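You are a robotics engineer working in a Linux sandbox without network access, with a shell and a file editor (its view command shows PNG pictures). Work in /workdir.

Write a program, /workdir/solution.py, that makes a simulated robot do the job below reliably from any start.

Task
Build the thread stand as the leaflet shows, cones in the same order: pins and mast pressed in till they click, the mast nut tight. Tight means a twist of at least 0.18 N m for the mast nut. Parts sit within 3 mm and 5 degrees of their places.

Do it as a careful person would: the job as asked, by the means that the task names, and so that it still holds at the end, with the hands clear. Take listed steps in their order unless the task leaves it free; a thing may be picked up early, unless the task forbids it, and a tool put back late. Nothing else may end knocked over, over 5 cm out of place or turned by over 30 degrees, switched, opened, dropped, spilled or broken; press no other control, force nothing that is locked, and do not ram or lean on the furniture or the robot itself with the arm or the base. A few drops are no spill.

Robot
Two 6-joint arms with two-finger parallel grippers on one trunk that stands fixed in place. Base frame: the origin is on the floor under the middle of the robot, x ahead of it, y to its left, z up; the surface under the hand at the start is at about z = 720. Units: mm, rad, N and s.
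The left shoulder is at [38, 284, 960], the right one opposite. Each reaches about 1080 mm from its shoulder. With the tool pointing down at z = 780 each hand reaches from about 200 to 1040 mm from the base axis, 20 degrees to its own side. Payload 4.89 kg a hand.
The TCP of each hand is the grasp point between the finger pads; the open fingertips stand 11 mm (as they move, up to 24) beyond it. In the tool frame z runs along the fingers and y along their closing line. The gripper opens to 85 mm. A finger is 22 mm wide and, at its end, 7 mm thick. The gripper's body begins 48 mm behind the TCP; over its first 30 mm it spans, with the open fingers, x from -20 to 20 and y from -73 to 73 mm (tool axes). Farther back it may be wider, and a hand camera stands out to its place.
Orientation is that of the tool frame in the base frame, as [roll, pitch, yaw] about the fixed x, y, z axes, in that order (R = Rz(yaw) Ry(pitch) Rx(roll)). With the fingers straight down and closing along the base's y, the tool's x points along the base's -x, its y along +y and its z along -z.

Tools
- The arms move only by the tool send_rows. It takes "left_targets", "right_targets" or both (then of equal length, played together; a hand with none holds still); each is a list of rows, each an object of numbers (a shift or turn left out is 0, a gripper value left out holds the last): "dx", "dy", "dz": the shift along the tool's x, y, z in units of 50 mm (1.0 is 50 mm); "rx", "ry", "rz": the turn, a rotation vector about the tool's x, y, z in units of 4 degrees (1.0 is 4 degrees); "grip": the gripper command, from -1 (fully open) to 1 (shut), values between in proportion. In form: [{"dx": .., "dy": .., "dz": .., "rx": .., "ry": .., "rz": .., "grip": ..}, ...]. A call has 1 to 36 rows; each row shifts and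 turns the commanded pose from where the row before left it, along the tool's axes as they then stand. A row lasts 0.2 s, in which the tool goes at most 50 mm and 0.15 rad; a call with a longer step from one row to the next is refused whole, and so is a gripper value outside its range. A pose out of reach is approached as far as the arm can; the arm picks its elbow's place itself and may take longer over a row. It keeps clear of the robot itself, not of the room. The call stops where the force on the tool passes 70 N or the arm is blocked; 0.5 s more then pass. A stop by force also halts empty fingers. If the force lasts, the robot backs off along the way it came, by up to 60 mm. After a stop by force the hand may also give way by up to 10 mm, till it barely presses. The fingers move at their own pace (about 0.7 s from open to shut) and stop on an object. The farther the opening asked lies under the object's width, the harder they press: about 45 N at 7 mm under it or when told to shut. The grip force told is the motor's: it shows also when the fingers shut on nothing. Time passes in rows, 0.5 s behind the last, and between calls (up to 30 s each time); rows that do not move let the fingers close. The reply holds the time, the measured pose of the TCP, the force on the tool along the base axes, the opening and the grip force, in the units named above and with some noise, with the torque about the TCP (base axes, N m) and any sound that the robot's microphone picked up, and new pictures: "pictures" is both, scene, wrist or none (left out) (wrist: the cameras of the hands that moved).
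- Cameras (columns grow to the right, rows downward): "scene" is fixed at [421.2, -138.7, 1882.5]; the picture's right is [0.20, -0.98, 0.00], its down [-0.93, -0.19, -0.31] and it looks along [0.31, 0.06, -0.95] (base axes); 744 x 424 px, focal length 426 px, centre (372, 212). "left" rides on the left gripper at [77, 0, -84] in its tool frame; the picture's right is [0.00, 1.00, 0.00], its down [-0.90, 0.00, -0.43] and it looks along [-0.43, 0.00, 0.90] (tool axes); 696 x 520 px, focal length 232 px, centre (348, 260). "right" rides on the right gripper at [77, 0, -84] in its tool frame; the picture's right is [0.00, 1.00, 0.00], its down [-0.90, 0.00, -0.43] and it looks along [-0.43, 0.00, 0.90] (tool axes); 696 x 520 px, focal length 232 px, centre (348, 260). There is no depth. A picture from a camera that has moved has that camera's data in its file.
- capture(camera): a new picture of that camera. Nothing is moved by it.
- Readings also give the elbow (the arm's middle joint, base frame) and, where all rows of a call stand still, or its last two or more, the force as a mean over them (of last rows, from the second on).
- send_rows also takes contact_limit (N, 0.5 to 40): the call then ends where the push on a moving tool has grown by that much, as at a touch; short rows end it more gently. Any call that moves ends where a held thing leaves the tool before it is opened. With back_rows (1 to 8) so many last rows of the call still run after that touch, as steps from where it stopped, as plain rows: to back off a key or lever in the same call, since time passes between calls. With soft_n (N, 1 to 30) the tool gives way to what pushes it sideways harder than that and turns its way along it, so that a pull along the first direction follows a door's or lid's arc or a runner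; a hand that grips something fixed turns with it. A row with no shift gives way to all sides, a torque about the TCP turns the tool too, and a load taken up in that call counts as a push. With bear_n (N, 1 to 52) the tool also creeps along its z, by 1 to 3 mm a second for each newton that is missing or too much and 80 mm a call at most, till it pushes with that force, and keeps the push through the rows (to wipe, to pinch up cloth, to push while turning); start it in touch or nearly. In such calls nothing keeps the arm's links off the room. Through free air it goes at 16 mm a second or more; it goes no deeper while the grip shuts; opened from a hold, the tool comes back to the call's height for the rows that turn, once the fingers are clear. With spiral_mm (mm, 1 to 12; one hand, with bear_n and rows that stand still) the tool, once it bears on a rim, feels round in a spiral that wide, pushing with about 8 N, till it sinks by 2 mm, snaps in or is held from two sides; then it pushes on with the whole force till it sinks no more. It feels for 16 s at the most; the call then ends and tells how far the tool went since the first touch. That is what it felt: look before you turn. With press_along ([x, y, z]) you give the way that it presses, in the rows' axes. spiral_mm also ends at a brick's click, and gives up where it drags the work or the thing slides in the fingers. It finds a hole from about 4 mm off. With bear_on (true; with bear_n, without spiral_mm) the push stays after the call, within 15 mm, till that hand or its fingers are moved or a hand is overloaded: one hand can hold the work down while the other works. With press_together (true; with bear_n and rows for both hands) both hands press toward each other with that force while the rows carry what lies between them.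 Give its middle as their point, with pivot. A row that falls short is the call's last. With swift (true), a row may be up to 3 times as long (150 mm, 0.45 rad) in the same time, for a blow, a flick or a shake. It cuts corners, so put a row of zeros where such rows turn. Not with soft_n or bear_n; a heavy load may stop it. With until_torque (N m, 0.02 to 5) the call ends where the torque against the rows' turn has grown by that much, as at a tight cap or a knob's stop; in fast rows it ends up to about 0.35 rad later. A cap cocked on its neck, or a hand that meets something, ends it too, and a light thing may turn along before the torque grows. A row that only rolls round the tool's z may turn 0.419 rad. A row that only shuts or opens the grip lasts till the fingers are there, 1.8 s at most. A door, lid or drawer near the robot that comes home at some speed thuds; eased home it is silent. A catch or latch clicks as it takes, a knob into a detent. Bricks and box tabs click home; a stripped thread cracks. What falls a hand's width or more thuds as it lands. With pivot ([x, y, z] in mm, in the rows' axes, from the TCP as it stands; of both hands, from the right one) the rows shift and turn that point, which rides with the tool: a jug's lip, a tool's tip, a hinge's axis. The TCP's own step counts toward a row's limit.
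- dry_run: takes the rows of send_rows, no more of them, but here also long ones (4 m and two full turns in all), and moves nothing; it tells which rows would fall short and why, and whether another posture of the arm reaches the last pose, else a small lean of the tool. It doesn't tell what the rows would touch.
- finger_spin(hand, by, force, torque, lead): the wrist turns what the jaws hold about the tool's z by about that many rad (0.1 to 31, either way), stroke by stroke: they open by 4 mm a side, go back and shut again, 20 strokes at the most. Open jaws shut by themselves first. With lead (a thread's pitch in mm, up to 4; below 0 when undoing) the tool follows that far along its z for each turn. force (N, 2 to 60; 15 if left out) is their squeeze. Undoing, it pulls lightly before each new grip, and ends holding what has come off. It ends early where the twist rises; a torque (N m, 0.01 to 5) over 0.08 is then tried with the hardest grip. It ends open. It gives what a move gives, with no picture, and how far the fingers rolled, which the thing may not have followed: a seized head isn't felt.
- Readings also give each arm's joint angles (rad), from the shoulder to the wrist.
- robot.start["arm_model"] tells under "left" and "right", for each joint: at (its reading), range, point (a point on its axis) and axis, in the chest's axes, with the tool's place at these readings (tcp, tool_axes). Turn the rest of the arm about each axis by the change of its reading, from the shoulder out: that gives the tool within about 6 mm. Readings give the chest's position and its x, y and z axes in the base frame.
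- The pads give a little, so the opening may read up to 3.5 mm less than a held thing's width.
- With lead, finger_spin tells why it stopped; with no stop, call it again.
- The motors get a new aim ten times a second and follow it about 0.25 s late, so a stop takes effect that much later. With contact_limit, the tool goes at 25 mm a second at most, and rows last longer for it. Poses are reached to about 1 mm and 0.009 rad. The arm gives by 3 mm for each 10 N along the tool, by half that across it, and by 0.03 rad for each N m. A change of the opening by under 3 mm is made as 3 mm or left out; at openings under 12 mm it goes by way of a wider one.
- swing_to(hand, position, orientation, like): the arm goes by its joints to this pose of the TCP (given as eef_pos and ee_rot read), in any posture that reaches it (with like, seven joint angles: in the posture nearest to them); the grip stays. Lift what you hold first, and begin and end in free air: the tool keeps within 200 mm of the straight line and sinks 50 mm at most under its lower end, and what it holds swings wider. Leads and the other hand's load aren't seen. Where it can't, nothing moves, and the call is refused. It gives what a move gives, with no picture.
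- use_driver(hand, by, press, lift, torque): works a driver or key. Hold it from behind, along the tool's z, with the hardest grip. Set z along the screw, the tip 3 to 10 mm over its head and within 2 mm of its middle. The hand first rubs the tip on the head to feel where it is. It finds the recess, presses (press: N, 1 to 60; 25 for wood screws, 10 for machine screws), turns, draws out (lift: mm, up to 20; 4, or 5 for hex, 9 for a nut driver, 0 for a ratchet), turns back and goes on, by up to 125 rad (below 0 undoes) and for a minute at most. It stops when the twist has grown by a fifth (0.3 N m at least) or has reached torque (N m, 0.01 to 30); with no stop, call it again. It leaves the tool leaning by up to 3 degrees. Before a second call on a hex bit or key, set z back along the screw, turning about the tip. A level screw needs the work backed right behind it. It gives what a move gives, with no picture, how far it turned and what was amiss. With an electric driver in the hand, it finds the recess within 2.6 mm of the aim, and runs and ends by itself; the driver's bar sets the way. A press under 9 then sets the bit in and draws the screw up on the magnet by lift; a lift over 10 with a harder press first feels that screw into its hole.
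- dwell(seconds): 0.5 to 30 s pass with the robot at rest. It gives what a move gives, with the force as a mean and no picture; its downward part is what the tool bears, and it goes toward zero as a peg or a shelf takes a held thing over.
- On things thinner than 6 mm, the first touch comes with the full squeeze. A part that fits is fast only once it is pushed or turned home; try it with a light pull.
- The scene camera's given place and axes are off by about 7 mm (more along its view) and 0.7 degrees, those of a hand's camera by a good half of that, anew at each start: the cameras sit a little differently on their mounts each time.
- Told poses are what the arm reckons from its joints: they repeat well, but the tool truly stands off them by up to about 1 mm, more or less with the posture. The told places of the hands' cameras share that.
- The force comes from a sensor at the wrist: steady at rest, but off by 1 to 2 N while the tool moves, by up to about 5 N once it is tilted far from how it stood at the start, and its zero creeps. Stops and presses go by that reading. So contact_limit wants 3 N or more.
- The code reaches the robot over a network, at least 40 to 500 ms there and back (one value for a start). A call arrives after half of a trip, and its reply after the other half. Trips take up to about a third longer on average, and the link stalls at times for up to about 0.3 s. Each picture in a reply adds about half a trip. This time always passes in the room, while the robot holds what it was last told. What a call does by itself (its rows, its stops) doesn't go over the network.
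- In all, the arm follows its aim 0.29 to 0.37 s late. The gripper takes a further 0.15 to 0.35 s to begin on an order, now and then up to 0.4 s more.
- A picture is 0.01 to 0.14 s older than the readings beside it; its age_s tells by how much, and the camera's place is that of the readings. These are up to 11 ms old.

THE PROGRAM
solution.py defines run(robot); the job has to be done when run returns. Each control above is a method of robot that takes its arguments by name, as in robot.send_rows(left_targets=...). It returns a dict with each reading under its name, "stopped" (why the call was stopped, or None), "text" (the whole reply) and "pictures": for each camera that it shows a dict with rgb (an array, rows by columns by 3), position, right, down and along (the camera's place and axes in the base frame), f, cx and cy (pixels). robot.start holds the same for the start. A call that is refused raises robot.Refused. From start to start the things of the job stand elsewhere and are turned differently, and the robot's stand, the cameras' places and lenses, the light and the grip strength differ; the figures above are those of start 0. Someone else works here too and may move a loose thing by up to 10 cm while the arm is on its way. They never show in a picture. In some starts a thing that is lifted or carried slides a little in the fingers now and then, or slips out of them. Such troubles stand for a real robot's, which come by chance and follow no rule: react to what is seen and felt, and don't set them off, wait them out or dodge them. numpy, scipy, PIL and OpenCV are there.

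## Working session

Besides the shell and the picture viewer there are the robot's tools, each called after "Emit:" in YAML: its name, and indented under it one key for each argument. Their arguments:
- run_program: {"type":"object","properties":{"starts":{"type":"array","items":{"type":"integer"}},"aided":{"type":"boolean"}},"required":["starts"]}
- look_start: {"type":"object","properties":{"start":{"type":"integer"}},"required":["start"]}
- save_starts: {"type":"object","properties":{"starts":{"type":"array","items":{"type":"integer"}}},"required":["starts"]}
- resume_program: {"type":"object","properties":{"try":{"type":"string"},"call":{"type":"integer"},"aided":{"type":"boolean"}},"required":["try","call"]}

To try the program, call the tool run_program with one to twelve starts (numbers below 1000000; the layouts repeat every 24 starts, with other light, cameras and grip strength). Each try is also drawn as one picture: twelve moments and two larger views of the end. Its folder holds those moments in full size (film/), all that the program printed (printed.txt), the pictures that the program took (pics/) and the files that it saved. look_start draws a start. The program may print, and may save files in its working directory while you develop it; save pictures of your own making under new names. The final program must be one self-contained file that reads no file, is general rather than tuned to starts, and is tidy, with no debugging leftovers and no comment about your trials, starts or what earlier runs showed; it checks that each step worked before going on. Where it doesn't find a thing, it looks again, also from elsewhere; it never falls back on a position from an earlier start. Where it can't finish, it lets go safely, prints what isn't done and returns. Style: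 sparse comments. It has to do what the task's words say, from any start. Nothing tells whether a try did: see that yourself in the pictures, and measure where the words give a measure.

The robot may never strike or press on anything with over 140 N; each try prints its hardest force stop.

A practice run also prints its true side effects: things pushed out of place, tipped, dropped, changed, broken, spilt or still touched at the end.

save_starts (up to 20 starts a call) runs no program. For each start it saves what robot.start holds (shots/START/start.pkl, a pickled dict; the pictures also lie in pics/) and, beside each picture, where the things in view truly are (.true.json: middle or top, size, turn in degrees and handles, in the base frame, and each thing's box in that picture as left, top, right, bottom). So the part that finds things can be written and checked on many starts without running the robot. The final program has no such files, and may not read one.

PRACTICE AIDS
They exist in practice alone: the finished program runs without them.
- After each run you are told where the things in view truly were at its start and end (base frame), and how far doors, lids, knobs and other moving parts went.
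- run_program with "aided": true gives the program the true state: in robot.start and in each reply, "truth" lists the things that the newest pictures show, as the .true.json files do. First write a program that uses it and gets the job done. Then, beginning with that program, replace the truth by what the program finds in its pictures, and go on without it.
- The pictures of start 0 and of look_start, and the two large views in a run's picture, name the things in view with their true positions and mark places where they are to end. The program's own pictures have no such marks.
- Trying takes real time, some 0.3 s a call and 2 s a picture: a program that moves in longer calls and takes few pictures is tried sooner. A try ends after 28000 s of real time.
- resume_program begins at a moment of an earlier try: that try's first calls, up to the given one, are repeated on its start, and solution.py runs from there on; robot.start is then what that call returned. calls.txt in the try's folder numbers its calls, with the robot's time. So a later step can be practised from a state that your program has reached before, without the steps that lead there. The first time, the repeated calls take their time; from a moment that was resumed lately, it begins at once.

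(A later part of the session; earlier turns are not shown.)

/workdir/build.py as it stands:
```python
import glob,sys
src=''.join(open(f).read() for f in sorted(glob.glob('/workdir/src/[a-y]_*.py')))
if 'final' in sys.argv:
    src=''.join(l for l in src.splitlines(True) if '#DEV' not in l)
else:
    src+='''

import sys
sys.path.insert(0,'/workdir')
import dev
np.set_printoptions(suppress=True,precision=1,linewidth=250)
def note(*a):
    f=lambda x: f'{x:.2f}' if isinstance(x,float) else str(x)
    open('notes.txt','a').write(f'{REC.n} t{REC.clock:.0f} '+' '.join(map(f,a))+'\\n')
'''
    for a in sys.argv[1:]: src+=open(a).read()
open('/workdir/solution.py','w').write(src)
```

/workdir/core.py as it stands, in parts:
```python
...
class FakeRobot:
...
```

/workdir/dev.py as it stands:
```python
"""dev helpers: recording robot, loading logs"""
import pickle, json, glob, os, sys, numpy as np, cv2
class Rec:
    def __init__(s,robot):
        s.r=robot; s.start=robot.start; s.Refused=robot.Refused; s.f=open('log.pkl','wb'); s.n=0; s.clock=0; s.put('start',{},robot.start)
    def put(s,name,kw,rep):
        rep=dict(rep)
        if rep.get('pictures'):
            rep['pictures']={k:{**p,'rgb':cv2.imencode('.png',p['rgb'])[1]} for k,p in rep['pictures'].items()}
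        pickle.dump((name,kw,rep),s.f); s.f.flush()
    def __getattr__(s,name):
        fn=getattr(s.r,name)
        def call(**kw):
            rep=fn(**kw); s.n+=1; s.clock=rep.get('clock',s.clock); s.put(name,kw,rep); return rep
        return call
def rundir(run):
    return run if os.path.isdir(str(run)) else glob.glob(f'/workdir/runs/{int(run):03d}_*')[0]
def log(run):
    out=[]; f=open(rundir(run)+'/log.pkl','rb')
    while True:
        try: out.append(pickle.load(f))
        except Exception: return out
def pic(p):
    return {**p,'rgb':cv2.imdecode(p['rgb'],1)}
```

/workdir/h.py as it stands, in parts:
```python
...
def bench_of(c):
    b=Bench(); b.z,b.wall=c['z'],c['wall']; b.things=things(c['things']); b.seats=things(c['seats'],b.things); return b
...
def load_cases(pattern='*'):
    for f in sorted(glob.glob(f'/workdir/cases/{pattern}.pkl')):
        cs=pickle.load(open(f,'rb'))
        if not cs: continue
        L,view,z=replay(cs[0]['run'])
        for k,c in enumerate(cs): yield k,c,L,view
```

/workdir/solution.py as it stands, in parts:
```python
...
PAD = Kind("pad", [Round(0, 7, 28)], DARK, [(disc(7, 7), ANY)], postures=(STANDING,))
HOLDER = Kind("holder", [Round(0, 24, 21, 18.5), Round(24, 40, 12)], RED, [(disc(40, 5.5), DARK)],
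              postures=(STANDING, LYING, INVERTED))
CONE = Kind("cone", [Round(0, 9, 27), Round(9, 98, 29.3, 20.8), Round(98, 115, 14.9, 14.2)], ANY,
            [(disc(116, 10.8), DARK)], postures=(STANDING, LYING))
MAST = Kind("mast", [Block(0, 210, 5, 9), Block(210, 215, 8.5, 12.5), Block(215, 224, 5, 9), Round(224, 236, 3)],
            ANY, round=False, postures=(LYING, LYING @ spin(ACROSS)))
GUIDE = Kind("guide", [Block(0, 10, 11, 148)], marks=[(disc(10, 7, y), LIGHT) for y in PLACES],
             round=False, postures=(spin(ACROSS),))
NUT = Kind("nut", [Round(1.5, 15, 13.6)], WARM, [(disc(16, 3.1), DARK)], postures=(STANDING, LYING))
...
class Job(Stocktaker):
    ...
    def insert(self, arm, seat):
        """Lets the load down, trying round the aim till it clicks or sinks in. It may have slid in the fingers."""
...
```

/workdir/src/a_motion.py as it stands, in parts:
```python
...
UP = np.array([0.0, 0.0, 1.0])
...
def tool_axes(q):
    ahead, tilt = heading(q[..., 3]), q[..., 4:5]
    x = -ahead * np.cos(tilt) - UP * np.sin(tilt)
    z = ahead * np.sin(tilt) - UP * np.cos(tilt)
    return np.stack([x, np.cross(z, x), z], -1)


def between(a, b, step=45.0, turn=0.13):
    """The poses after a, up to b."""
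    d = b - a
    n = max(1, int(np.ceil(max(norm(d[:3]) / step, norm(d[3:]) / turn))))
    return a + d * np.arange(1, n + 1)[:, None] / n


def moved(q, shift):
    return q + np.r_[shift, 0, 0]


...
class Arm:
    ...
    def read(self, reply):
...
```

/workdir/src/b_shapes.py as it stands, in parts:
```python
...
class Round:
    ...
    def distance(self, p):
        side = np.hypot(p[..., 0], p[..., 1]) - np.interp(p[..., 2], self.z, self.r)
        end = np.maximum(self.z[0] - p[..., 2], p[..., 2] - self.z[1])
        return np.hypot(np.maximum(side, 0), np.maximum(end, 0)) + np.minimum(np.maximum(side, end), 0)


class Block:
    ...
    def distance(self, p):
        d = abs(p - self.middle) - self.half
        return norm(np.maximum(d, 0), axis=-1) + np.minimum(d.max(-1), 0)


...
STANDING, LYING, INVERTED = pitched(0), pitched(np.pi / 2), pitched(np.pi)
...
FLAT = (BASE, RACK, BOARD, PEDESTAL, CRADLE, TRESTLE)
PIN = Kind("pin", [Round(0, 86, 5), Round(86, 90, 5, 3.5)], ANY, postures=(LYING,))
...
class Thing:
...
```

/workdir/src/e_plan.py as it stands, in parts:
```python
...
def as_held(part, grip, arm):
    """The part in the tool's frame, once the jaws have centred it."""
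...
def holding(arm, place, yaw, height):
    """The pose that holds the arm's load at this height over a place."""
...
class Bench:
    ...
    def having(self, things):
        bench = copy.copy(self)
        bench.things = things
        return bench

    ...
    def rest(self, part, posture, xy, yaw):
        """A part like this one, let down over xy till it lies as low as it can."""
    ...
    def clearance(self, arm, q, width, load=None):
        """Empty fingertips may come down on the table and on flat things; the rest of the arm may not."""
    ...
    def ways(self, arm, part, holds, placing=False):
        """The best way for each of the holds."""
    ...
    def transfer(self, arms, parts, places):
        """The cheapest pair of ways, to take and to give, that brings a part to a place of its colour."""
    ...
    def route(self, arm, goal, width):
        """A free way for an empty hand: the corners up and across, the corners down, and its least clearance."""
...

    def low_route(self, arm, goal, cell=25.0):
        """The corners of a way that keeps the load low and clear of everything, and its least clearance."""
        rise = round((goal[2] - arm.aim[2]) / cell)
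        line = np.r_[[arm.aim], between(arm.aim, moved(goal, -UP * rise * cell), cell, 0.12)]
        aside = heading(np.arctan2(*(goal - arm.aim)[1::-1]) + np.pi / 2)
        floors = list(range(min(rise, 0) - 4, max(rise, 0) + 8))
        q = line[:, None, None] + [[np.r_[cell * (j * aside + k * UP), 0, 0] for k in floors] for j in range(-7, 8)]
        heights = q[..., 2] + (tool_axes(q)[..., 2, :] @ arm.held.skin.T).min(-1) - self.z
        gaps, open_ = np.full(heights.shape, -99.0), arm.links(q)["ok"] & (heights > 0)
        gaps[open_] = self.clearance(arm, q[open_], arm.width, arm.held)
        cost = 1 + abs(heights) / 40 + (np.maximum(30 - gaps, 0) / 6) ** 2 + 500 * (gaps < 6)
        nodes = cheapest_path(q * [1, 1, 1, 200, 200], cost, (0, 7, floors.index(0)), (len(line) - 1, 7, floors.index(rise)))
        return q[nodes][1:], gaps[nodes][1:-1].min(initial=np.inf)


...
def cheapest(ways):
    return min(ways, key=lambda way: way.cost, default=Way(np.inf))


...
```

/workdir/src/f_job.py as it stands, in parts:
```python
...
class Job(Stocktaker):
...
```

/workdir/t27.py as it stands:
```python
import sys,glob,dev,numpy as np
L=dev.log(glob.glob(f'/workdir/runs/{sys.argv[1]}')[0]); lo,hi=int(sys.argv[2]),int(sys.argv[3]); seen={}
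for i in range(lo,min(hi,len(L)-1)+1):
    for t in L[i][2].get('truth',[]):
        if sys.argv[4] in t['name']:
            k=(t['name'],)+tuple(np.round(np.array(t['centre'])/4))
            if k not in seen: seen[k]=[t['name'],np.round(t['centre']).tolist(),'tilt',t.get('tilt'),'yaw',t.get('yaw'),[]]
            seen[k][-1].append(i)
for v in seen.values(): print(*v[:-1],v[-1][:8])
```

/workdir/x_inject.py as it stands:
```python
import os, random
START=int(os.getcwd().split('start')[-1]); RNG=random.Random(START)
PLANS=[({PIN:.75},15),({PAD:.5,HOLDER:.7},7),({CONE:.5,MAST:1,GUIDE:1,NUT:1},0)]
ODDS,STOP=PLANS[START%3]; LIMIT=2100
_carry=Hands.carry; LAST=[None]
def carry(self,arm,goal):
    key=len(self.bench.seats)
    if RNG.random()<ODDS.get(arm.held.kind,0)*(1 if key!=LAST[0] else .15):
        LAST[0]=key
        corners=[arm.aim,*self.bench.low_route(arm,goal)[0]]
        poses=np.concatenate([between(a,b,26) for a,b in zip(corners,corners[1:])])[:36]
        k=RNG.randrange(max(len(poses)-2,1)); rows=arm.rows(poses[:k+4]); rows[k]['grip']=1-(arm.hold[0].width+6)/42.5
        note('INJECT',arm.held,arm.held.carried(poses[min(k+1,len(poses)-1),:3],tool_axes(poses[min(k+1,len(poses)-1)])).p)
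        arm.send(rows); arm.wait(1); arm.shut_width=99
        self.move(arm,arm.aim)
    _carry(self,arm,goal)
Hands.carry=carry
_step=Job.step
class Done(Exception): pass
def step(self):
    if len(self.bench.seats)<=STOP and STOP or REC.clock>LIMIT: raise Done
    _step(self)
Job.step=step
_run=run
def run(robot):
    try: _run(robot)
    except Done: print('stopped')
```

```bash
cd /workdir; d=$(ls -d runs/023*); grep -v -e stock -e guesses $d/notes.txt | cut -c1-200; python t27.py 023_start102 0 999 "spool pin" | tail -5
```

```text
10 t1251 recognised pin [801.7  78.9 725.7] [0.02, -1.0, -0.0] 0.72 1.62 False
10 t1251 ==== pin inf inf None None None
10 t1251 shove pin -5.70 left [810.8  14.  747.8   0.    0. ] [ -2.4 147.    0. ]
14 t1263 locate pin [ 0.4 -0.3  0. ] -1.34 0.91
16 t1265 locate pin [ 0.4 -2.8  0. ] 1.92 0.85
18 t1270 reach pin left [812.2  11.  747.8   0.    0. ] [ 0.3 -0.6 -0.6] False [-0.3 -1.4  0.7]
68 t1362 recognised pin [797.4 206.7 725.7] [0.03, -1.0, 0.0] 0.69 1.42 False
68 t1362 ==== pin 2.23 3.39 left [798.  183.7 748.4   1.6   0.4] [730.9  19.7 794.6  -2.8  -1.2]
72 t1370 locate pin [ 0.5 -1.1  0. ] 0.03 0.76
74 t1372 locate pin [3.7 0.5 0. ] -7.35 0.73
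76 t1376 reach pin left [797.2 183.1 748.4   1.5   0.4] [ 0.4 -0.2 -0.1] False [ 1.2 -0.1  1.7]
78 t1379 grasp pin 9.90 42.60 [ 0.8 -0.1  1.2]
79 t1380 tight route -99.00 [797.2 183.3 792.3   1.5   0.4] [724.9  17.8 838.8  -2.8  -1.2]
79 t1380 TROUBLE something is in the way of the left arm
79 t1380 tight route -99.00 [797.2 183.3 792.3   1.5   0.4] [724.7 -89.8 838.8  -2.9  -1.2]
79 t1380 TROUBLE something is in the way of the left arm
81 t1389 lower [-0.1  0.3  0.1] [ 0.2 -0.1  1.1] False
121 t1446 ==== pin 1.50 0.75 right [ 889.  -401.4  801.4   -1.     0.3] [742.1 -87.2 801.4   0.5   0.3]
125 t1459 locate rack [-0.1  0.8  0. ] 0.12 0.99
127 t1460 locate rack [ 0.1 -0.1  0. ] -0.02 1.00
129 t1465 reach pin right [ 889.  -400.7  801.4   -1.     0.3] [-0.6  0.4  0.2] False [-0.5 -2.   1.9]
131 t1467 grasp pin 9.60 42.70 [-0.6 -1.9  2.2]
134 t1473 locate base [-0.1 -0.1  0. ] 0.06 0.80
137 t1478 lower [ 0.4 -0.2  4.8] [ 0.3 -2.  -2.5] False
138 t1481 push [741.6 -87.6 801.4] [ 0.4 -1.7  0.2] True
spool pin [747.0, -165.0, 771.0] tilt 179 yaw 25.0 [0, 1, 2, 3, 4, 5, 6, 7]
spool pin [798.0, 207.0, 725.0] tilt 90 yaw -178.0 [19, 20, 21, 22, 23, 24, 25, 26]
spool pin [797.0, 208.0, 769.0] tilt 90 yaw 179.0 [79]
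spool pin [508.0, 110.0, 751.0] tilt 90 yaw 91.0 [80]
spool pin [508.0, 110.0, 725.0] tilt 90 yaw 91.0 [81, 82, 83, 84, 85, 86, 87, 88]
```

```bash
cd /workdir; cat t8.py; cat > t40.py <<'E'
# planner sim for lying pins: take + carry
from h import *
import sys
rng=np.random.default_rng(int(sys.argv[1])); n=bad=none=0
for k,c,L,view in load_cases('020_start1[01][02378]'):
    if k: continue
    if c['wanted']['kind']!='pin': continue
    b=bench_of(c); j=Job(FakeRobot(L[0][2]))
    for a in j.arms: a.table=720
    for _ in range(int(sys.argv[2])):
        pin=b.rest(Thing(PIN,np.zeros(3)),LYING,np.array([rng.uniform(600,1000),rng.uniform(-450,250)]),rng.uniform(0,6.28))
        if min(t.distance(pin.skin).min() for t in b.things if t.kind not in FLAT)<1: continue
        bb=b.having(b.things+[pin]); seats=[s for s in b.seats if s.kind is PIN][:1]
        take,give=bb.transfer(j.arms,[pin],seats); n+=1
        if take.part is None: none+=1; continue
        arm=take.arm; arm.p,arm.R=take.q[:3],tool_axes(take.q); arm.width=10; arm.held=as_held(pin,take.hold[0],arm); arm.hold=take.hold
        arm.aim=moved(take.q,UP*44); t0=time.time()
        give=cheapest(b.ways(arm,seats[0],[take.hold],True))
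        goal=holding(arm,seats[0],give.q[3],44); q,gap=b.low_route(arm,goal); arm.held=None
        if gap<0: bad+=1; print(pin.middle,arm.side,take.q,goal,gap,flush=True)
print(n,'none',none,'bad',bad)
E
python t40.py 0 12 > e1.log 2>&1 & python t40.py 1 12 > e2.log 2>&1; wait; cat e1.log e2.log
```

```text
from core import *
import sys
from multiprocessing import Pool
W=pickle.load(open('worlds.pkl','rb'))
start=dev.log(11)[0][2]
def job(i):
    w=W[i]; j=Job(FakeRobot(start)); b=j.bench; T=lambda k,n:[Thing(k,p.copy(),R,c) for p,R,c in w[n]]
    b.z=w['base'][0][0][2]; b.put(j.base,T(BASE,'base')[0])
    b.things=[j.base]+T(RACK,'rack')+T(LEAFLET,'leaflet')+T(GUIDE,'guide')+T(PAD,'pad')[:4]+T(HOLDER,'holder')[:4]+T(NUT,'nut')[:1]
    leaf=b.one(LEAFLET); b.wall=1115; g=b.one(GUIDE)
    b.things+=[c for c in T(CONE,'cone') if leaf.distance(c.p)>20][:4]+pad_board(b.all(PAD),b.z)
    b.things+=[Thing(CRADLE,g.at(0,0,-18),g.R)]+[Thing(TRESTLE,g.at(0,y,-18),g.R) for y in (-82,82)]
    r=b.one(RACK); b.things+=j.rack_places(PIN,r)+j.rack_places(MAST,r)
    arms,V,_=calibrated(24+i); j.views=V['left'][:4]+V['right'][:4]; j.stock=[1]
    return j
def sim(i):
    j=job(i); b=j.bench; out=[]; t0=time.time(); gaps=[]
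    def at(arm,q): arm.q=q.copy(); arm.aim=q.copy(); arm.p=q[:3].copy(); arm.R=tool_axes(q)
    def route(arm,goal,w):
        if arm.held:
            t=time.time(); c,gap=b.low_route(arm,goal); h=[arm.held.carried(q[:3],tool_axes(q)).to_world(arm.held.kind.skin)[:,2].min()-b.z for q in c]
            out.append(f'(n{len(c)} h{np.median(h):.0f}-{max(h):.0f} g{gap:.0f} {time.time()-t:.0f}s)')
        else: a,d,gap=b.route(arm,goal,w)
        gaps.append(gap); at(arm,goal)
        if gap<5: out.append(f'GAP{gap:.0f}')
    def pick(way):
        arm=way.arm; 
        for o in j.arms:
            if o is not arm and o.aim[2]<1050: route(o,j.station(o,HOME),o.width)
        arm.width=way.hold[0].opening; route(arm,backed_off(way.q,70),arm.width); at(arm,way.q); arm.width=way.hold[0].width
        arm.held,arm.hold=as_held(way.part,way.hold[0],arm),way.hold; b.things.remove(way.part); at(arm,moved(way.q,UP*b.rise(way.part))); j.c=way.cost
    def put(way,h):
        arm=way.arm; route(arm,holding(arm,way.part,way.q[3],h),arm.width); q=holding(arm,way.part,way.q[3],0); arm.held=None; arm.width+=12; at(arm,withdrawn(q,b.way_out(way.part)))
    def put_down(way): put(way,20); b.things.append(way.part); out.append(f'[{way.part.kind.name}>{way.part.p[:2].round()} {j.c+way.cost:.0f}]')
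    def mount(arm):
        way=cheapest(w for s in b.seats if str(s)==str(arm.held) for w in b.ways(arm,s,[arm.hold],True))
        put(way,SEATS[way.part.kind].hover); b.fill(way.part); out.append(f'{way.part.kind.name[:2]}{arm.side[0]}{np.degrees(way.q[4]):.0f}/{j.c+way.cost:.0f}')
    j.pick,j.put_down,j.mount=pick,put_down,mount
    j.grasp=lambda way:out.append('DRAG'); j.move=lambda *a,**k:None; j.review=lambda:None
    for a in j.arms: a.table=720; a.jaws=lambda w:None; at(a,j.station(a,HOME))
    for m in j.missing(): b.seats.remove(m); out.append(f'no {m}')
    try:
        for n in range(60):
            if b.seats: j.step()
    except Trouble as t: out.append(str(t))
    return f'{i:2d} '+' '.join(out)+f' {time.time()-t0:.0f}s gap{min(gaps):.0f}'
if __name__=='__main__':
    ids=[int(a) for a in sys.argv[1:]] or range(24)
    with Pool(2) as p:
        for l in p.imap(sim,ids): print(l,flush=True)
[ 929.08 -159.23  725.07] right [ 937.83 -180.33  747.91    1.83    0.42] [789.55  32.13 838.11  -1.94  -1.15] -99.0
[952.04 118.63 725.07] right [938.59  95.03 746.9    1.05   0.7 ] [807.66  33.91 842.24  -1.11  -0.87] -99.0
51 none 11 bad 2
50 none 17 bad 0
```

```bash
cd /workdir; python - <<'E'
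p='src/e_plan.py'; s=open(p).read()
s=s.replace('''    def low_route(self, arm, goal, cell=25.0):
        """The corners of a way that keeps the load low and clear of everything, and its least clearance."""
        rise = round((goal[2] - arm.aim[2]) / cell)
        line = np.r_[[arm.aim], between(arm.aim, moved(goal, -UP * rise * cell), cell, 0.12)]
''','''    def low_route(self, arm, goal):
        """The corners of a way that keeps the load low and clear of everything, and its least clearance."""
        routes = []
        for lag in (1, 4, 0.3):
            routes.append(self.lattice_route(arm, goal, lag))
            if routes[-1][1] > 2:
                break
        return max(routes, key=lambda route: route[1])

    def lattice_route(self, arm, goal, lag, cell=25.0):
        """With a lag over 1, the hand tilts late on its way."""
        rise = round((goal[2] - arm.aim[2]) / cell)
        line = np.r_[[arm.aim], between(arm.aim, moved(goal, -UP * rise * cell), cell, 0.12)]
        line[:, 4] = arm.aim[4] + (goal[4] - arm.aim[4]) * np.linspace(0, 1, len(line)) ** lag
''')
open(p,'w').write(s)
E
python t40.py 0 12 > e1.log 2>&1 & python t40.py 2 20 > e2.log 2>&1; wait; cat e1.log e2.log
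```

```text
51 none 11 bad 0
88 none 24 bad 0
```

```bash
cd /workdir; python - <<'E'
s=open('x_inject.py').read()
s=s.replace("PLANS=[({PIN:.75},15),({PAD:.5,HOLDER:.7},7),({CONE:.5,MAST:1,GUIDE:1,NUT:1},0)]\nODDS,STOP=PLANS[START%3]; LIMIT=2100","PLANS=[({PIN:.35,MAST:1,NUT:1},0),({CONE:.3,GUIDE:1,NUT:.5},0)]\nODDS,STOP=PLANS[START%2]; LIMIT=2600")
open('x_inject.py','w').write(s)
s=open('build.py').read()
s=s.replace("""else:
    src+='''

import sys
sys.path.insert(0,'/workdir')
import dev
""","""else:
    if len(sys.argv)>1: src+="\\n\\nimport sys\\nsys.path.insert(0,'/workdir')\\nimport dev\\n"
    else:
        d=open('/workdir/dev.py').read()
        src+="\\n\\nimport pickle, types\\n"+d[d.index('class Rec'):d.index('def rundir')]+"dev=types.SimpleNamespace(Rec=Rec,pickle=pickle)\\n"
    src+='''
""")
open('build.py','w').write(s)
E
python build.py && python -c "import solution" && python build.py x_inject.py && python -c "import ast;ast.parse(open('solution.py').read())"; rm -rf old4; cp -r src old4; cp x_inject.py old4/x_inject.txt
```

```text
(no output)
```

Emit:
run_program:
  starts: [120,121,122,123,124,125,126,127,128,129,130,131]
  aided: true

```text
start 120: the program ran to its end; ended at 2605 s after 1285 calls; force stops 0; side effects: none; picture: runs/024_start120/film.png
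truly, at the start (base frame, mm): felt pad middle [677.0, -364.0, 741.0], turned 15.0 degrees; cone holder middle [655.0, 275.0, 740.0], turned -60.0 degrees; brown thread cone middle [821.0, 183.0, 778.0], turned -34.0 degrees; felt pad middle [701.0, -450.0, 741.0], turned 15.0 degrees; cone holder middle [605.0, -104.0, 740.0], turned 53.0 degrees; blue thread cone middle [769.0, 436.0, 778.0], turned -121.0 degrees; felt pad middle [760.0, -341.0, 741.0], turned 15.0 degrees; cone holder middle [1036.0, -1.0, 740.0], turned -32.0 degrees; yellow thread cone middle [1042.0, 328.0, 778.0], turned -151.0 degrees; felt pad middle [783.0, -428.0, 741.0], turned 15.0 degrees; cone holder middle [904.0, -104.0, 740.0], turned 177.0 degrees; white thread cone middle [1012.0, 174.0, 778.0], turned 77.0 degrees; thread guide middle [681.0, -98.0, 743.0], turned -94.0 degrees; spool pin middle [926.0, -250.0, 771.0], turned 2.0 degrees; spool pin middle [927.0, -295.0, 771.0], turned 2.0 degrees; spool pin middle [928.0, -340.0, 771.0], turned 2.0 degrees
truly, at the end (base frame, mm): felt pad middle [797.0, -135.0, 741.0], turned 65.0 degrees; brown thread cone middle [798.0, 55.0, 803.0], turned -55.0 degrees; felt pad middle [797.0, -215.0, 741.0], turned 33.0 degrees; blue thread cone middle [797.0, -25.0, 803.0], turned -154.0 degrees; felt pad middle [797.0, -25.0, 741.0], turned -26.0 degrees; yellow thread cone middle [796.0, -135.0, 803.0], turned 177.0 degrees; felt pad middle [797.0, 55.0, 741.0], turned 120.0 degrees; white thread cone middle [796.0, -214.0, 803.0], turned 50.0 degrees; thread guide middle [681.0, -98.0, 743.0], turned -94.0 degrees; spool pin middle [832.0, 311.0, 765.0], turned 100.0 degrees; mast middle [973.0, -108.0, 727.0], turned 99.0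 degrees; mast nut middle [840.0, -601.0, 728.0], turned 144.0 degrees; leaflet middle [1096.0, -346.0, 853.0], turned -92.0 degrees; pin block middle [928.0, -346.0, 740.0], turned -88.0 degrees; stand base middle [797.0, -80.0, 742.0], turned -90.0 degrees; pad board middle [730.0, -396.0, 731.0], turned -75.0 degrees
stopped

start 121: the program ran to its end; ended at 1732 s after 773 calls; force stops 0; side effects: none; picture: runs/024_start121/film.png
truly, at the start (base frame, mm): felt pad middle [640.0, -314.0, 741.0], turned 3.0 degrees; cone holder middle [856.0, -80.0, 740.0], turned 82.0 degrees; brown thread cone middle [993.0, 23.0, 778.0], turned -106.0 degrees; felt pad middle [645.0, -404.0, 741.0], turned 3.0 degrees; cone holder middle [613.0, 263.0, 740.0], turned 14.0 degrees; blue thread cone middle [710.0, 228.0, 778.0], turned 104.0 degrees; felt pad middle [726.0, -310.0, 741.0], turned 3.0 degrees; cone holder middle [799.0, 166.0, 740.0], turned -150.0 degrees; yellow thread cone middle [861.0, 297.0, 778.0], turned 160.0 degrees; felt pad middle [730.0, -400.0, 741.0], turned 3.0 degrees; cone holder middle [884.0, 68.0, 740.0], turned 70.0 degrees; white thread cone middle [1027.0, 200.0, 778.0], turned -14.0 degrees; thread guide middle [641.0, -64.0, 743.0], turned -82.0 degrees; spool pin middle [895.0, -278.0, 771.0], turned -6.0 degrees; spool pin middle [891.0, -322.0, 771.0], turned -6.0 degrees; spool pin middle [886.0, -367.0, 771.0], turned -6.0 degrees
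truly, at the end (base frame, mm): felt pad middle [747.0, 54.0, 741.0], turned 28.0 degrees; brown thread cone middle [748.0, 54.0, 803.0], turned -49.0 degrees; felt pad middle [747.0, -25.0, 741.0], turned 57.0 degrees; blue thread cone middle [747.0, -25.0, 803.0], turned 87.0 degrees; felt pad middle [748.0, -135.0, 741.0], turned 30.0 degrees; yellow thread cone middle [747.0, -136.0, 803.0], turned 130.0 degrees; felt pad middle [747.0, -216.0, 741.0], turned 20.0 degrees; white thread cone middle [747.0, -216.0, 803.0], turned -44.0 degrees; thread guide middle [747.0, -80.0, 958.0], turned -90.0 degrees; mast middle [747.0, -80.0, 857.0], turned -90.0 degrees; mast nut middle [747.0, -80.0, 971.0], turned -78.0 degrees

start 122: the program ran to its end; ended at 2717 s after 1193 calls; force stops 0; side effects: none; picture: runs/024_start122/film.png
truly, at the start (base frame, mm): felt pad middle [706.0, -212.0, 741.0], turned 4.0 degrees; cone holder middle [627.0, 364.0, 740.0], turned -31.0 degrees; brown thread cone middle [1033.0, 125.0, 778.0], turned 158.0 degrees; felt pad middle [712.0, -301.0, 741.0], turned 4.0 degrees; cone holder middle [843.0, 317.0, 740.0], turned 119.0 degrees; blue thread cone middle [789.0, 478.0, 778.0], turned 82.0 degrees; felt pad middle [792.0, -206.0, 741.0], turned 4.0 degrees; cone holder middle [776.0, 348.0, 740.0], turned -7.0 degrees; yellow thread cone middle [1063.0, 410.0, 778.0], turned -124.0 degrees; felt pad middle [798.0, -295.0, 741.0], turned 4.0 degrees; cone holder middle [528.0, 389.0, 740.0], turned -154.0 degrees; white thread cone middle [992.0, 250.0, 778.0], turned 49.0 degrees; thread guide middle [703.0, 156.0, 743.0], turned -93.0 degrees; spool pin middle [935.0, -214.0, 771.0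], turned -4.0 degrees; spool pin middle [931.0, -259.0, 771.0], turned -4.0 degrees; spool pin middle [928.0, -304.0, 771.0], turned -4.0 degrees
truly, at the end (base frame, mm): felt pad middle [797.0, 16.0, 741.0], turned 40.0 degrees; brown thread cone middle [797.0, 204.0, 803.0], turned 159.0 degrees; felt pad middle [797.0, -65.0, 741.0], turned 24.0 degrees; blue thread cone middle [798.0, 126.0, 803.0], turned 55.0 degrees; felt pad middle [796.0, 205.0, 741.0], turned 29.0 degrees; yellow thread cone middle [796.0, 16.0, 803.0], turned -150.0 degrees; felt pad middle [797.0, 125.0, 741.0], turned -100.0 degrees; white thread cone middle [796.0, -65.0, 803.0], turned 26.0 degrees; thread guide middle [703.0, 156.0, 743.0], turned -93.0 degrees; mast middle [906.0, -69.0, 727.0], turned -55.0 degrees; mast nut middle [562.0, 6.0, 728.0], turned -16.0 degrees; pin block middle [929.0, -308.0, 740.0], turned -94.0 degrees; leaflet middle [1093.0, -232.0, 853.0], turned -93.0 degrees; pad board middle [752.0, -253.0, 731.0], turned -86.0 degrees; stand base middle [797.0, 70.0, 742.0], turned -90.0 degrees
stopped

start 123: the program ran to its end; ended at 2602 s after 1029 calls; force stops 0; side effects: none; picture: runs/024_start123/film.png
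truly, at the start (base frame, mm): felt pad middle [702.0, -354.0, 741.0], turned -14.0 degrees; cone holder middle [665.0, 258.0, 740.0], turned 109.0 degrees; brown thread cone middle [994.0, 20.0, 778.0], turned 61.0 degrees; felt pad middle [680.0, -441.0, 741.0], turned -14.0 degrees; cone holder middle [600.0, -52.0, 740.0], turned 123.0 degrees; blue thread cone middle [753.0, 454.0, 778.0], turned 43.0 degrees; felt pad middle [786.0, -375.0, 741.0], turned -14.0 degrees; cone holder middle [838.0, 156.0, 740.0], turned 165.0 degrees; yellow thread cone middle [910.0, 376.0, 778.0], turned 128.0 degrees; felt pad middle [763.0, -462.0, 741.0], turned -14.0 degrees; cone holder middle [780.0, 281.0, 740.0], turned -152.0 degrees; white thread cone middle [986.0, 268.0, 778.0], turned 168.0 degrees; thread guide middle [699.0, -54.0, 743.0], turned -90.0 degrees; spool pin middle [938.0, -285.0, 771.0], turned -3.0 degrees; spool pin middle [935.0, -330.0, 771.0], turned -3.0 degrees; spool pin middle [933.0, -375.0, 771.0], turned -3.0 degrees
truly, at the end (base frame, mm): felt pad middle [797.0, -215.0, 741.0], turned -8.0 degrees; cone holder middle [797.0, 55.0, 765.0], turned 86.0 degrees; brown thread cone middle [796.0, 56.0, 803.0], turned 58.0 degrees; felt pad middle [797.0, 55.0, 741.0], turned 21.0 degrees; blue thread cone middle [796.0, -25.0, 803.0], turned -63.0 degrees; felt pad middle [796.0, -135.0, 741.0], turned 38.0 degrees; yellow thread cone middle [796.0, -135.0, 803.0], turned 94.0 degrees; felt pad middle [797.0, -25.0, 741.0], turned 53.0 degrees; cone holder middle [797.0, -26.0, 765.0], turned 124.0 degrees; white thread cone middle [796.0, -216.0, 803.0], turned 136.0 degrees; thread guide middle [797.0, -80.0, 958.0], turned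 91.0 degrees; spool pin middle [797.0, -25.0, 771.0], turned 65.0 degrees; mast middle [797.0, -80.0, 857.0], turned -90.0 degrees; mast nut middle [430.0, -214.0, 734.0], turned 44.0 degrees; stand base middle [797.0, -80.0, 742.0], turned -90.0 degrees; guide rest middle [697.0, -54.0, 729.0], turned -90.0 degrees
stopped

start 124: the program ran to its end; ended at 648 s after 362 calls; force stops 0; side effects: none; picture: runs/024_start124/film.png
truly, at the start (base frame, mm): felt pad middle [738.0, -220.0, 741.0], turned -4.0 degrees; cone holder middle [789.0, 347.0, 740.0], turned -59.0 degrees; brown thread cone middle [743.0, 459.0, 778.0], turned -106.0 degrees; felt pad middle [733.0, -309.0, 741.0], turned -4.0 degrees; cone holder middle [871.0, 251.0, 740.0], turned -103.0 degrees; blue thread cone middle [957.0, 204.0, 778.0], turned 114.0 degrees; felt pad middle [824.0, -225.0, 741.0], turned -4.0 degrees; cone holder middle [945.0, 123.0, 740.0], turned 173.0 degrees; yellow thread cone middle [978.0, 449.0, 778.0], turned -18.0 degrees; felt pad middle [818.0, -315.0, 741.0], turned -4.0 degrees; cone holder middle [1064.0, 284.0, 740.0], turned -149.0 degrees; white thread cone middle [849.0, 511.0, 778.0], turned 92.0 degrees; thread guide middle [661.0, -13.0, 743.0], turned -82.0 degrees; spool pin middle [941.0, -247.0, 771.0], turned -8.0 degrees; spool pin middle [935.0, -292.0, 771.0], turned -8.0 degrees; spool pin middle [929.0, -336.0, 771.0], turned -8.0 degrees
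truly, at the end (base frame, mm): felt pad middle [738.0, -220.0, 741.0], turned -4.0 degrees; cone holder middle [789.0, 347.0, 740.0], turned -59.0 degrees; brown thread cone middle [743.0, 459.0, 778.0], turned -106.0 degrees; felt pad middle [733.0, -309.0, 741.0], turned -4.0 degrees; cone holder middle [871.0, 251.0, 740.0], turned -103.0 degrees; blue thread cone middle [957.0, 204.0, 778.0], turned 114.0 degrees; felt pad middle [824.0, -225.0, 741.0], turned -4.0 degrees; cone holder middle [945.0, 123.0, 740.0], turned 173.0 degrees; yellow thread cone middle [978.0, 449.0, 778.0], turned -18.0 degrees; felt pad middle [818.0, -315.0, 741.0], turned -4.0 degrees; cone holder middle [1064.0, 284.0, 740.0], turned -149.0 degrees; white thread cone middle [849.0, 511.0, 778.0], turned 92.0 degrees; thread guide middle [661.0, -13.0, 743.0], turned -82.0 degrees; spool pin middle [797.0, 155.0, 771.0], turned 156.0 degrees; spool pin middle [797.0, -35.0, 771.0], turned 11.0 degrees; spool pin middle [797.0, -115.0, 771.0], turned -41.0 degrees
The right hand could not withdraw: the right arm has no free way to where it is needed.
Not finished: the right arm has no free way to where it is needed. Still to mount: pad, pad, pad, pad, holder, holder, holder, holder, brown cone, blue cone, yellow cone, white cone, mast, guide, nut.

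start 125: the program ran to its end; ended at 2198 s after 948 calls; force stops 0; side effects: none; picture: runs/024_start125/film.png
truly, at the start (base frame, mm): felt pad middle [704.0, -211.0, 741.0], turned -9.0 degrees; cone holder middle [960.0, 284.0, 740.0], turned -46.0 degrees; brown thread cone middle [985.0, 165.0, 778.0], turned 154.0 degrees; felt pad middle [690.0, -300.0, 741.0], turned -9.0 degrees; cone holder middle [889.0, 282.0, 740.0], turned 173.0 degrees; blue thread cone middle [894.0, 173.0, 778.0], turned -170.0 degrees; felt pad middle [789.0, -224.0, 741.0], turned -9.0 degrees; cone holder middle [929.0, 64.0, 740.0], turned -136.0 degrees; yellow thread cone middle [804.0, 442.0, 778.0], turned -49.0 degrees; felt pad middle [775.0, -313.0, 741.0], turned -9.0 degrees; cone holder middle [556.0, 223.0, 740.0], turned -120.0 degrees; white thread cone middle [688.0, 278.0, 778.0], turned -173.0 degrees; thread guide middle [677.0, -6.0, 743.0], turned -78.0 degrees; spool pin middle [918.0, -259.0, 771.0], turned 2.0 degrees; spool pin middle [919.0, -304.0, 771.0], turned 2.0 degrees; spool pin middle [921.0, -349.0, 771.0], turned 2.0 degrees
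truly, at the end (base frame, mm): felt pad middle [796.0, 155.0, 741.0], turned 15.0 degrees; brown thread cone middle [798.0, 153.0, 803.0], turned 99.0 degrees; felt pad middle [797.0, -115.0, 741.0], turned 2.0 degrees; blue thread cone middle [797.0, 74.0, 803.0], turned -178.0 degrees; felt pad middle [797.0, 75.0, 741.0], turned 33.0 degrees; yellow thread cone middle [797.0, -35.0, 803.0], turned -82.0 degrees; felt pad middle [797.0, -35.0, 741.0], turned 46.0 degrees; white thread cone middle [796.0, -114.0, 803.0], turned 155.0 degrees; thread guide middle [797.0, 20.0, 958.0], turned 90.0 degrees; mast middle [797.0, 20.0, 857.0], turned -90.0 degrees; mast nut middle [797.0, 20.0, 971.0], turned 68.0 degrees

start 126: the program ran to its end; ended at 2662 s after 1095 calls; force stops 0; side effects: none; picture: runs/024_start126/film.png
truly, at the start (base frame, mm): felt pad middle [676.0, -348.0, 741.0], turned 23.0 degrees; cone holder middle [511.0, 306.0, 740.0], turned -24.0 degrees; brown thread cone middle [785.0, 311.0, 778.0], turned 68.0 degrees; felt pad middle [711.0, -431.0, 741.0], turned 23.0 degrees; cone holder middle [703.0, 412.0, 740.0], turned -28.0 degrees; blue thread cone middle [644.0, 226.0, 778.0], turned -58.0 degrees; felt pad middle [756.0, -315.0, 741.0], turned 23.0 degrees; cone holder middle [734.0, 209.0, 740.0], turned -100.0 degrees; yellow thread cone middle [1000.0, 485.0, 778.0], turned 167.0 degrees; felt pad middle [791.0, -398.0, 741.0], turned 23.0 degrees; cone holder middle [871.0, 169.0, 740.0], turned -88.0 degrees; white thread cone middle [939.0, 60.0, 778.0], turned 163.0 degrees; thread guide middle [615.0, -61.0, 743.0], turned -107.0 degrees; spool pin middle [898.0, -269.0, 771.0],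 turned -3.0 degrees; spool pin middle [896.0, -314.0, 771.0], turned -3.0 degrees; spool pin middle [893.0, -359.0, 771.0], turned -3.0 degrees
truly, at the end (base frame, mm): felt pad middle [748.0, 25.0, 741.0], turned 69.0 degrees; brown thread cone middle [747.0, 105.0, 803.0], turned 52.0 degrees; felt pad middle [747.0, 105.0, 741.0], turned 65.0 degrees; blue thread cone middle [747.0, 26.0, 803.0], turned -69.0 degrees; felt pad middle [748.0, -164.0, 741.0], turned 34.0 degrees; yellow thread cone middle [746.0, -84.0, 803.0], turned 127.0 degrees; felt pad middle [748.0, -85.0, 741.0], turned -10.0 degrees; white thread cone middle [747.0, -164.0, 803.0], turned 144.0 degrees; thread guide middle [747.0, -30.0, 958.0], turned -92.0 degrees; mast middle [747.0, -30.0, 857.0], turned -90.0 degrees; mast nut middle [1035.0, -69.0, 728.0], turned 150.0 degrees; leaflet middle [1041.0, -300.0, 853.0], turned -90.0 degrees; stand base middle [747.0, -30.0, 742.0], turned -90.0 degrees; pin block middle [894.0, -364.0, 740.0], turned -93.0 degrees; pad board middle [732.0, -374.0, 731.0], turned -67.0 degrees; guide rest middle [615.0, -61.0, 729.0], turned -107.0 degrees
stopped

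start 127: the program ran to its end; ended at 1574 s after 787 calls; force stops 0; side effects: none; picture: runs/024_start127/film.png
truly, at the start (base frame, mm): felt pad middle [614.0, -177.0, 741.0], turned -9.0 degrees; cone holder middle [603.0, 281.0, 740.0], turned -7.0 degrees; brown thread cone middle [1004.0, 247.0, 778.0], turned -166.0 degrees; felt pad middle [601.0, -266.0, 741.0], turned -9.0 degrees; cone holder middle [682.0, 477.0, 740.0], turned -138.0 degrees; blue thread cone middle [655.0, 357.0, 778.0], turned -100.0 degrees; felt pad middle [699.0, -190.0, 741.0], turned -9.0 degrees; cone holder middle [947.0, 63.0, 740.0], turned -107.0 degrees; yellow thread cone middle [806.0, 568.0, 778.0], turned 147.0 degrees; felt pad middle [686.0, -279.0, 741.0], turned -9.0 degrees; cone holder middle [892.0, 175.0, 740.0], turned -110.0 degrees; white thread cone middle [782.0, 350.0, 778.0], turned -35.0 degrees; thread guide middle [614.0, 69.0, 743.0], turned -93.0 degrees; spool pin middle [895.0, -129.0, 771.0], turned -6.0 degrees; spool pin middle [890.0, -174.0, 771.0], turned -6.0 degrees; spool pin middle [885.0, -218.0, 771.0], turned -6.0 degrees
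truly, at the end (base frame, mm): felt pad middle [748.0, 205.0, 741.0], turned 21.0 degrees; brown thread cone middle [746.0, 206.0, 803.0], turned 132.0 degrees; felt pad middle [747.0, 15.0, 741.0], turned 30.0 degrees; blue thread cone middle [746.0, 126.0, 803.0], turned -117.0 degrees; felt pad middle [747.0, 125.0, 741.0], turned 36.0 degrees; yellow thread cone middle [746.0, 16.0, 803.0], turned 105.0 degrees; felt pad middle [747.0, -65.0, 741.0], turned 3.0 degrees; white thread cone middle [747.0, -65.0, 803.0], turned -64.0 degrees; thread guide middle [747.0, 70.0, 958.0], turned -91.0 degrees; mast middle [747.0, 70.0, 857.0], turned -90.0 degrees; mast nut middle [747.0, 70.0, 971.0], turned 74.0 degrees

start 128: the program ran to its end; ended at 2695 s after 1256 calls; force stops 0; side effects: none; picture: runs/024_start128/film.png
truly, at the start (base frame, mm): felt pad middle [707.0, -333.0, 741.0], turned -1.0 degrees; cone holder middle [1020.0, 115.0, 740.0], turned 177.0 degrees; brown thread cone middle [888.0, -34.0, 778.0], turned 145.0 degrees; felt pad middle [706.0, -423.0, 741.0], turned -1.0 degrees; cone holder middle [846.0, 71.0, 740.0], turned -180.0 degrees; blue thread cone middle [766.0, 163.0, 778.0], turned 10.0 degrees; felt pad middle [793.0, -334.0, 741.0], turned -1.0 degrees; cone holder middle [912.0, 166.0, 740.0], turned -44.0 degrees; yellow thread cone middle [835.0, 422.0, 778.0], turned -92.0 degrees; felt pad middle [792.0, -424.0, 741.0], turned -1.0 degrees; cone holder middle [729.0, 318.0, 740.0], turned 159.0 degrees; white thread cone middle [838.0, 259.0, 778.0], turned 26.0 degrees; thread guide middle [632.0, -93.0, 743.0], turned -74.0 degrees; spool pin middle [880.0, -266.0, 771.0], turned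 -1.0 degrees; spool pin middle [879.0, -311.0, 771.0], turned -1.0 degrees; spool pin middle [879.0, -356.0, 771.0], turned -1.0 degrees
truly, at the end (base frame, mm): felt pad middle [748.0, -135.0, 741.0], turned 51.0 degrees; brown thread cone middle [747.0, 57.0, 803.0], turned -169.0 degrees; felt pad middle [747.0, -214.0, 741.0], turned 19.0 degrees; blue thread cone middle [746.0, -24.0, 803.0], turned -3.0 degrees; felt pad middle [747.0, 56.0, 741.0], turned 88.0 degrees; yellow thread cone middle [748.0, -135.0, 803.0], turned -131.0 degrees; felt pad middle [747.0, -25.0, 741.0], turned 79.0 degrees; white thread cone middle [748.0, -213.0, 803.0], turned -5.0 degrees; thread guide middle [747.0, -80.0, 958.0], turned -92.0 degrees; mast middle [747.0, -80.0, 857.0], turned -90.0 degrees; mast nut middle [718.0, -105.0, 746.0], turned -167.0 degrees; guide rest middle [631.0, -93.0, 729.0], turned -74.0 degrees; stand base middle [747.0, -80.0, 742.0], turned -90.0 degrees; pad board middle [749.0, -379.0, 731.0], turned -91.0 degrees; pin block middle [879.0, -361.0, 740.0], turned -91.0 degrees
stopped

start 129: the program ran to its end; ended at 1810 s after 862 calls; force stops 0; side effects: none; picture: runs/024_start129/film.png
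truly, at the start (base frame, mm): felt pad middle [600.0, -201.0, 741.0], turned -13.0 degrees; cone holder middle [528.0, 339.0, 740.0], turned 90.0 degrees; brown thread cone middle [971.0, 130.0, 778.0], turned -28.0 degrees; felt pad middle [579.0, -289.0, 741.0], turned -13.0 degrees; cone holder middle [850.0, 478.0, 740.0], turned -135.0 degrees; blue thread cone middle [855.0, 178.0, 778.0], turned 86.0 degrees; felt pad middle [684.0, -221.0, 741.0], turned -13.0 degrees; cone holder middle [1046.0, 477.0, 740.0], turned -2.0 degrees; yellow thread cone middle [1069.0, 164.0, 778.0], turned -153.0 degrees; felt pad middle [663.0, -309.0, 741.0], turned -13.0 degrees; cone holder middle [920.0, 330.0, 740.0], turned -176.0 degrees; white thread cone middle [774.0, 359.0, 778.0], turned -36.0 degrees; thread guide middle [605.0, 40.0, 743.0], turned -87.0 degrees; spool pin middle [870.0, -196.0, 771.0], turned 3.0 degrees; spool pin middle [872.0, -241.0, 771.0], turned 3.0 degrees; spool pin middle [874.0, -286.0, 771.0], turned 3.0 degrees
truly, at the end (base frame, mm): felt pad middle [746.0, 204.0, 741.0], turned 16.0 degrees; brown thread cone middle [749.0, 204.0, 803.0], turned -82.0 degrees; felt pad middle [747.0, 15.0, 741.0], turned 29.0 degrees; blue thread cone middle [746.0, 125.0, 803.0], turned 80.0 degrees; felt pad middle [748.0, -65.0, 741.0], turned -2.0 degrees; yellow thread cone middle [745.0, 14.0, 803.0], turned -157.0 degrees; felt pad middle [747.0, 125.0, 741.0], turned 37.0 degrees; white thread cone middle [748.0, -66.0, 803.0], turned -67.0 degrees; thread guide middle [747.0, 70.0, 958.0], turned -90.0 degrees; mast middle [747.0, 70.0, 857.0], turned -90.0 degrees; mast nut middle [747.0, 70.0, 971.0], turned -88.0 degrees

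start 130: the program ran to its end; ended at 664 s after 380 calls; force stops 0; side effects: none; picture: runs/024_start130/film.png
truly, at the start (base frame, mm): felt pad middle [660.0, -360.0, 741.0], turned 9.0 degrees; cone holder middle [858.0, 30.0, 740.0], turned 23.0 degrees; brown thread cone middle [917.0, 218.0, 778.0], turned -127.0 degrees; felt pad middle [674.0, -449.0, 741.0], turned 9.0 degrees; cone holder middle [722.0, 193.0, 740.0], turned 124.0 degrees; blue thread cone middle [879.0, -127.0, 778.0], turned -92.0 degrees; felt pad middle [745.0, -347.0, 741.0], turned 9.0 degrees; cone holder middle [950.0, 42.0, 740.0], turned -73.0 degrees; yellow thread cone middle [843.0, 411.0, 778.0], turned -58.0 degrees; felt pad middle [759.0, -436.0, 741.0], turned 9.0 degrees; cone holder middle [617.0, 252.0, 740.0], turned -142.0 degrees; white thread cone middle [731.0, 312.0, 778.0], turned -167.0 degrees; thread guide middle [617.0, -49.0, 743.0], turned -73.0 degrees; spool pin middle [898.0, -254.0, 771.0], turned -3.0 degrees; spool pin middle [895.0, -298.0, 771.0], turned -3.0 degrees; spool pin middle [893.0, -343.0, 771.0], turned -3.0 degrees
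truly, at the end (base frame, mm): felt pad middle [660.0, -360.0, 741.0], turned 9.0 degrees; cone holder middle [858.0, 30.0, 740.0], turned 23.0 degrees; brown thread cone middle [917.0, 218.0, 778.0], turned -127.0 degrees; felt pad middle [674.0, -449.0, 741.0], turned 9.0 degrees; cone holder middle [722.0, 193.0, 740.0], turned 124.0 degrees; blue thread cone middle [879.0, -127.0, 778.0], turned -92.0 degrees; felt pad middle [745.0, -347.0, 741.0], turned 9.0 degrees; cone holder middle [950.0, 42.0, 740.0], turned -73.0 degrees; yellow thread cone middle [843.0, 411.0, 778.0], turned -58.0 degrees; felt pad middle [759.0, -436.0, 741.0], turned 9.0 degrees; cone holder middle [617.0, 252.0, 740.0], turned -142.0 degrees; white thread cone middle [731.0, 312.0, 778.0], turned -167.0 degrees; thread guide middle [617.0, -49.0, 743.0], turned -73.0 degrees; spool pin middle [747.0, -215.0, 771.0], turned -47.0 degrees; spool pin middle [747.0, 55.0, 771.0], turned -127.0 degrees; spool pin middle [747.0, -135.0, 771.0], turned 98.0 degrees
The right hand could not withdraw: the right arm has no free way to where it is needed.
Not finished: the right arm has no free way to where it is needed. Still to mount: pin, pad, pad, pad, pad, holder, holder, holder, holder, brown cone, blue cone, yellow cone, white cone, mast, guide, nut.

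start 131: the program ran to its end; ended at 1378 s after 657 calls; force stops 0; side effects: none; picture: runs/024_start131/film.png
truly, at the start (base frame, mm): felt pad middle [692.0, -339.0, 741.0], turned 29.0 degrees; cone holder middle [659.0, 107.0, 740.0], turned -177.0 degrees; brown thread cone middle [1074.0, 331.0, 778.0], turned 43.0 degrees; felt pad middle [735.0, -418.0, 741.0], turned 29.0 degrees; cone holder middle [584.0, 149.0, 740.0], turned 87.0 degrees; blue thread cone middle [828.0, 304.0, 778.0], turned 126.0 degrees; felt pad middle [767.0, -298.0, 741.0], turned 29.0 degrees; cone holder middle [771.0, 389.0, 740.0], turned 86.0 degrees; yellow thread cone middle [1019.0, 478.0, 778.0], turned 148.0 degrees; felt pad middle [810.0, -377.0, 741.0], turned 29.0 degrees; cone holder middle [683.0, 217.0, 740.0], turned 124.0 degrees; white thread cone middle [953.0, 155.0, 778.0], turned 114.0 degrees; thread guide middle [664.0, -87.0, 743.0], turned -72.0 degrees; spool pin middle [922.0, -228.0, 771.0], turned 6.0 degrees; spool pin middle [926.0, -272.0, 771.0], turned 6.0 degrees; spool pin middle [931.0, -317.0, 771.0], turned 6.0 degrees
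truly, at the end (base frame, mm): felt pad middle [798.0, -165.0, 741.0], turned 41.0 degrees; brown thread cone middle [796.0, 105.0, 803.0], turned -35.0 degrees; felt pad middle [796.0, 25.0, 741.0], turned 84.0 degrees; blue thread cone middle [797.0, 26.0, 803.0], turned 107.0 degrees; felt pad middle [797.0, -85.0, 741.0], turned 80.0 degrees; yellow thread cone middle [797.0, -85.0, 803.0], turned 123.0 degrees; felt pad middle [797.0, 105.0, 741.0], turned 61.0 degrees; white thread cone middle [796.0, -164.0, 803.0], turned 92.0 degrees; thread guide middle [797.0, -30.0, 958.0], turned -90.0 degrees; mast middle [797.0, -30.0, 857.0], turned -90.0 degrees; mast nut middle [797.0, -30.0, 971.0], turned 131.0 degrees
```

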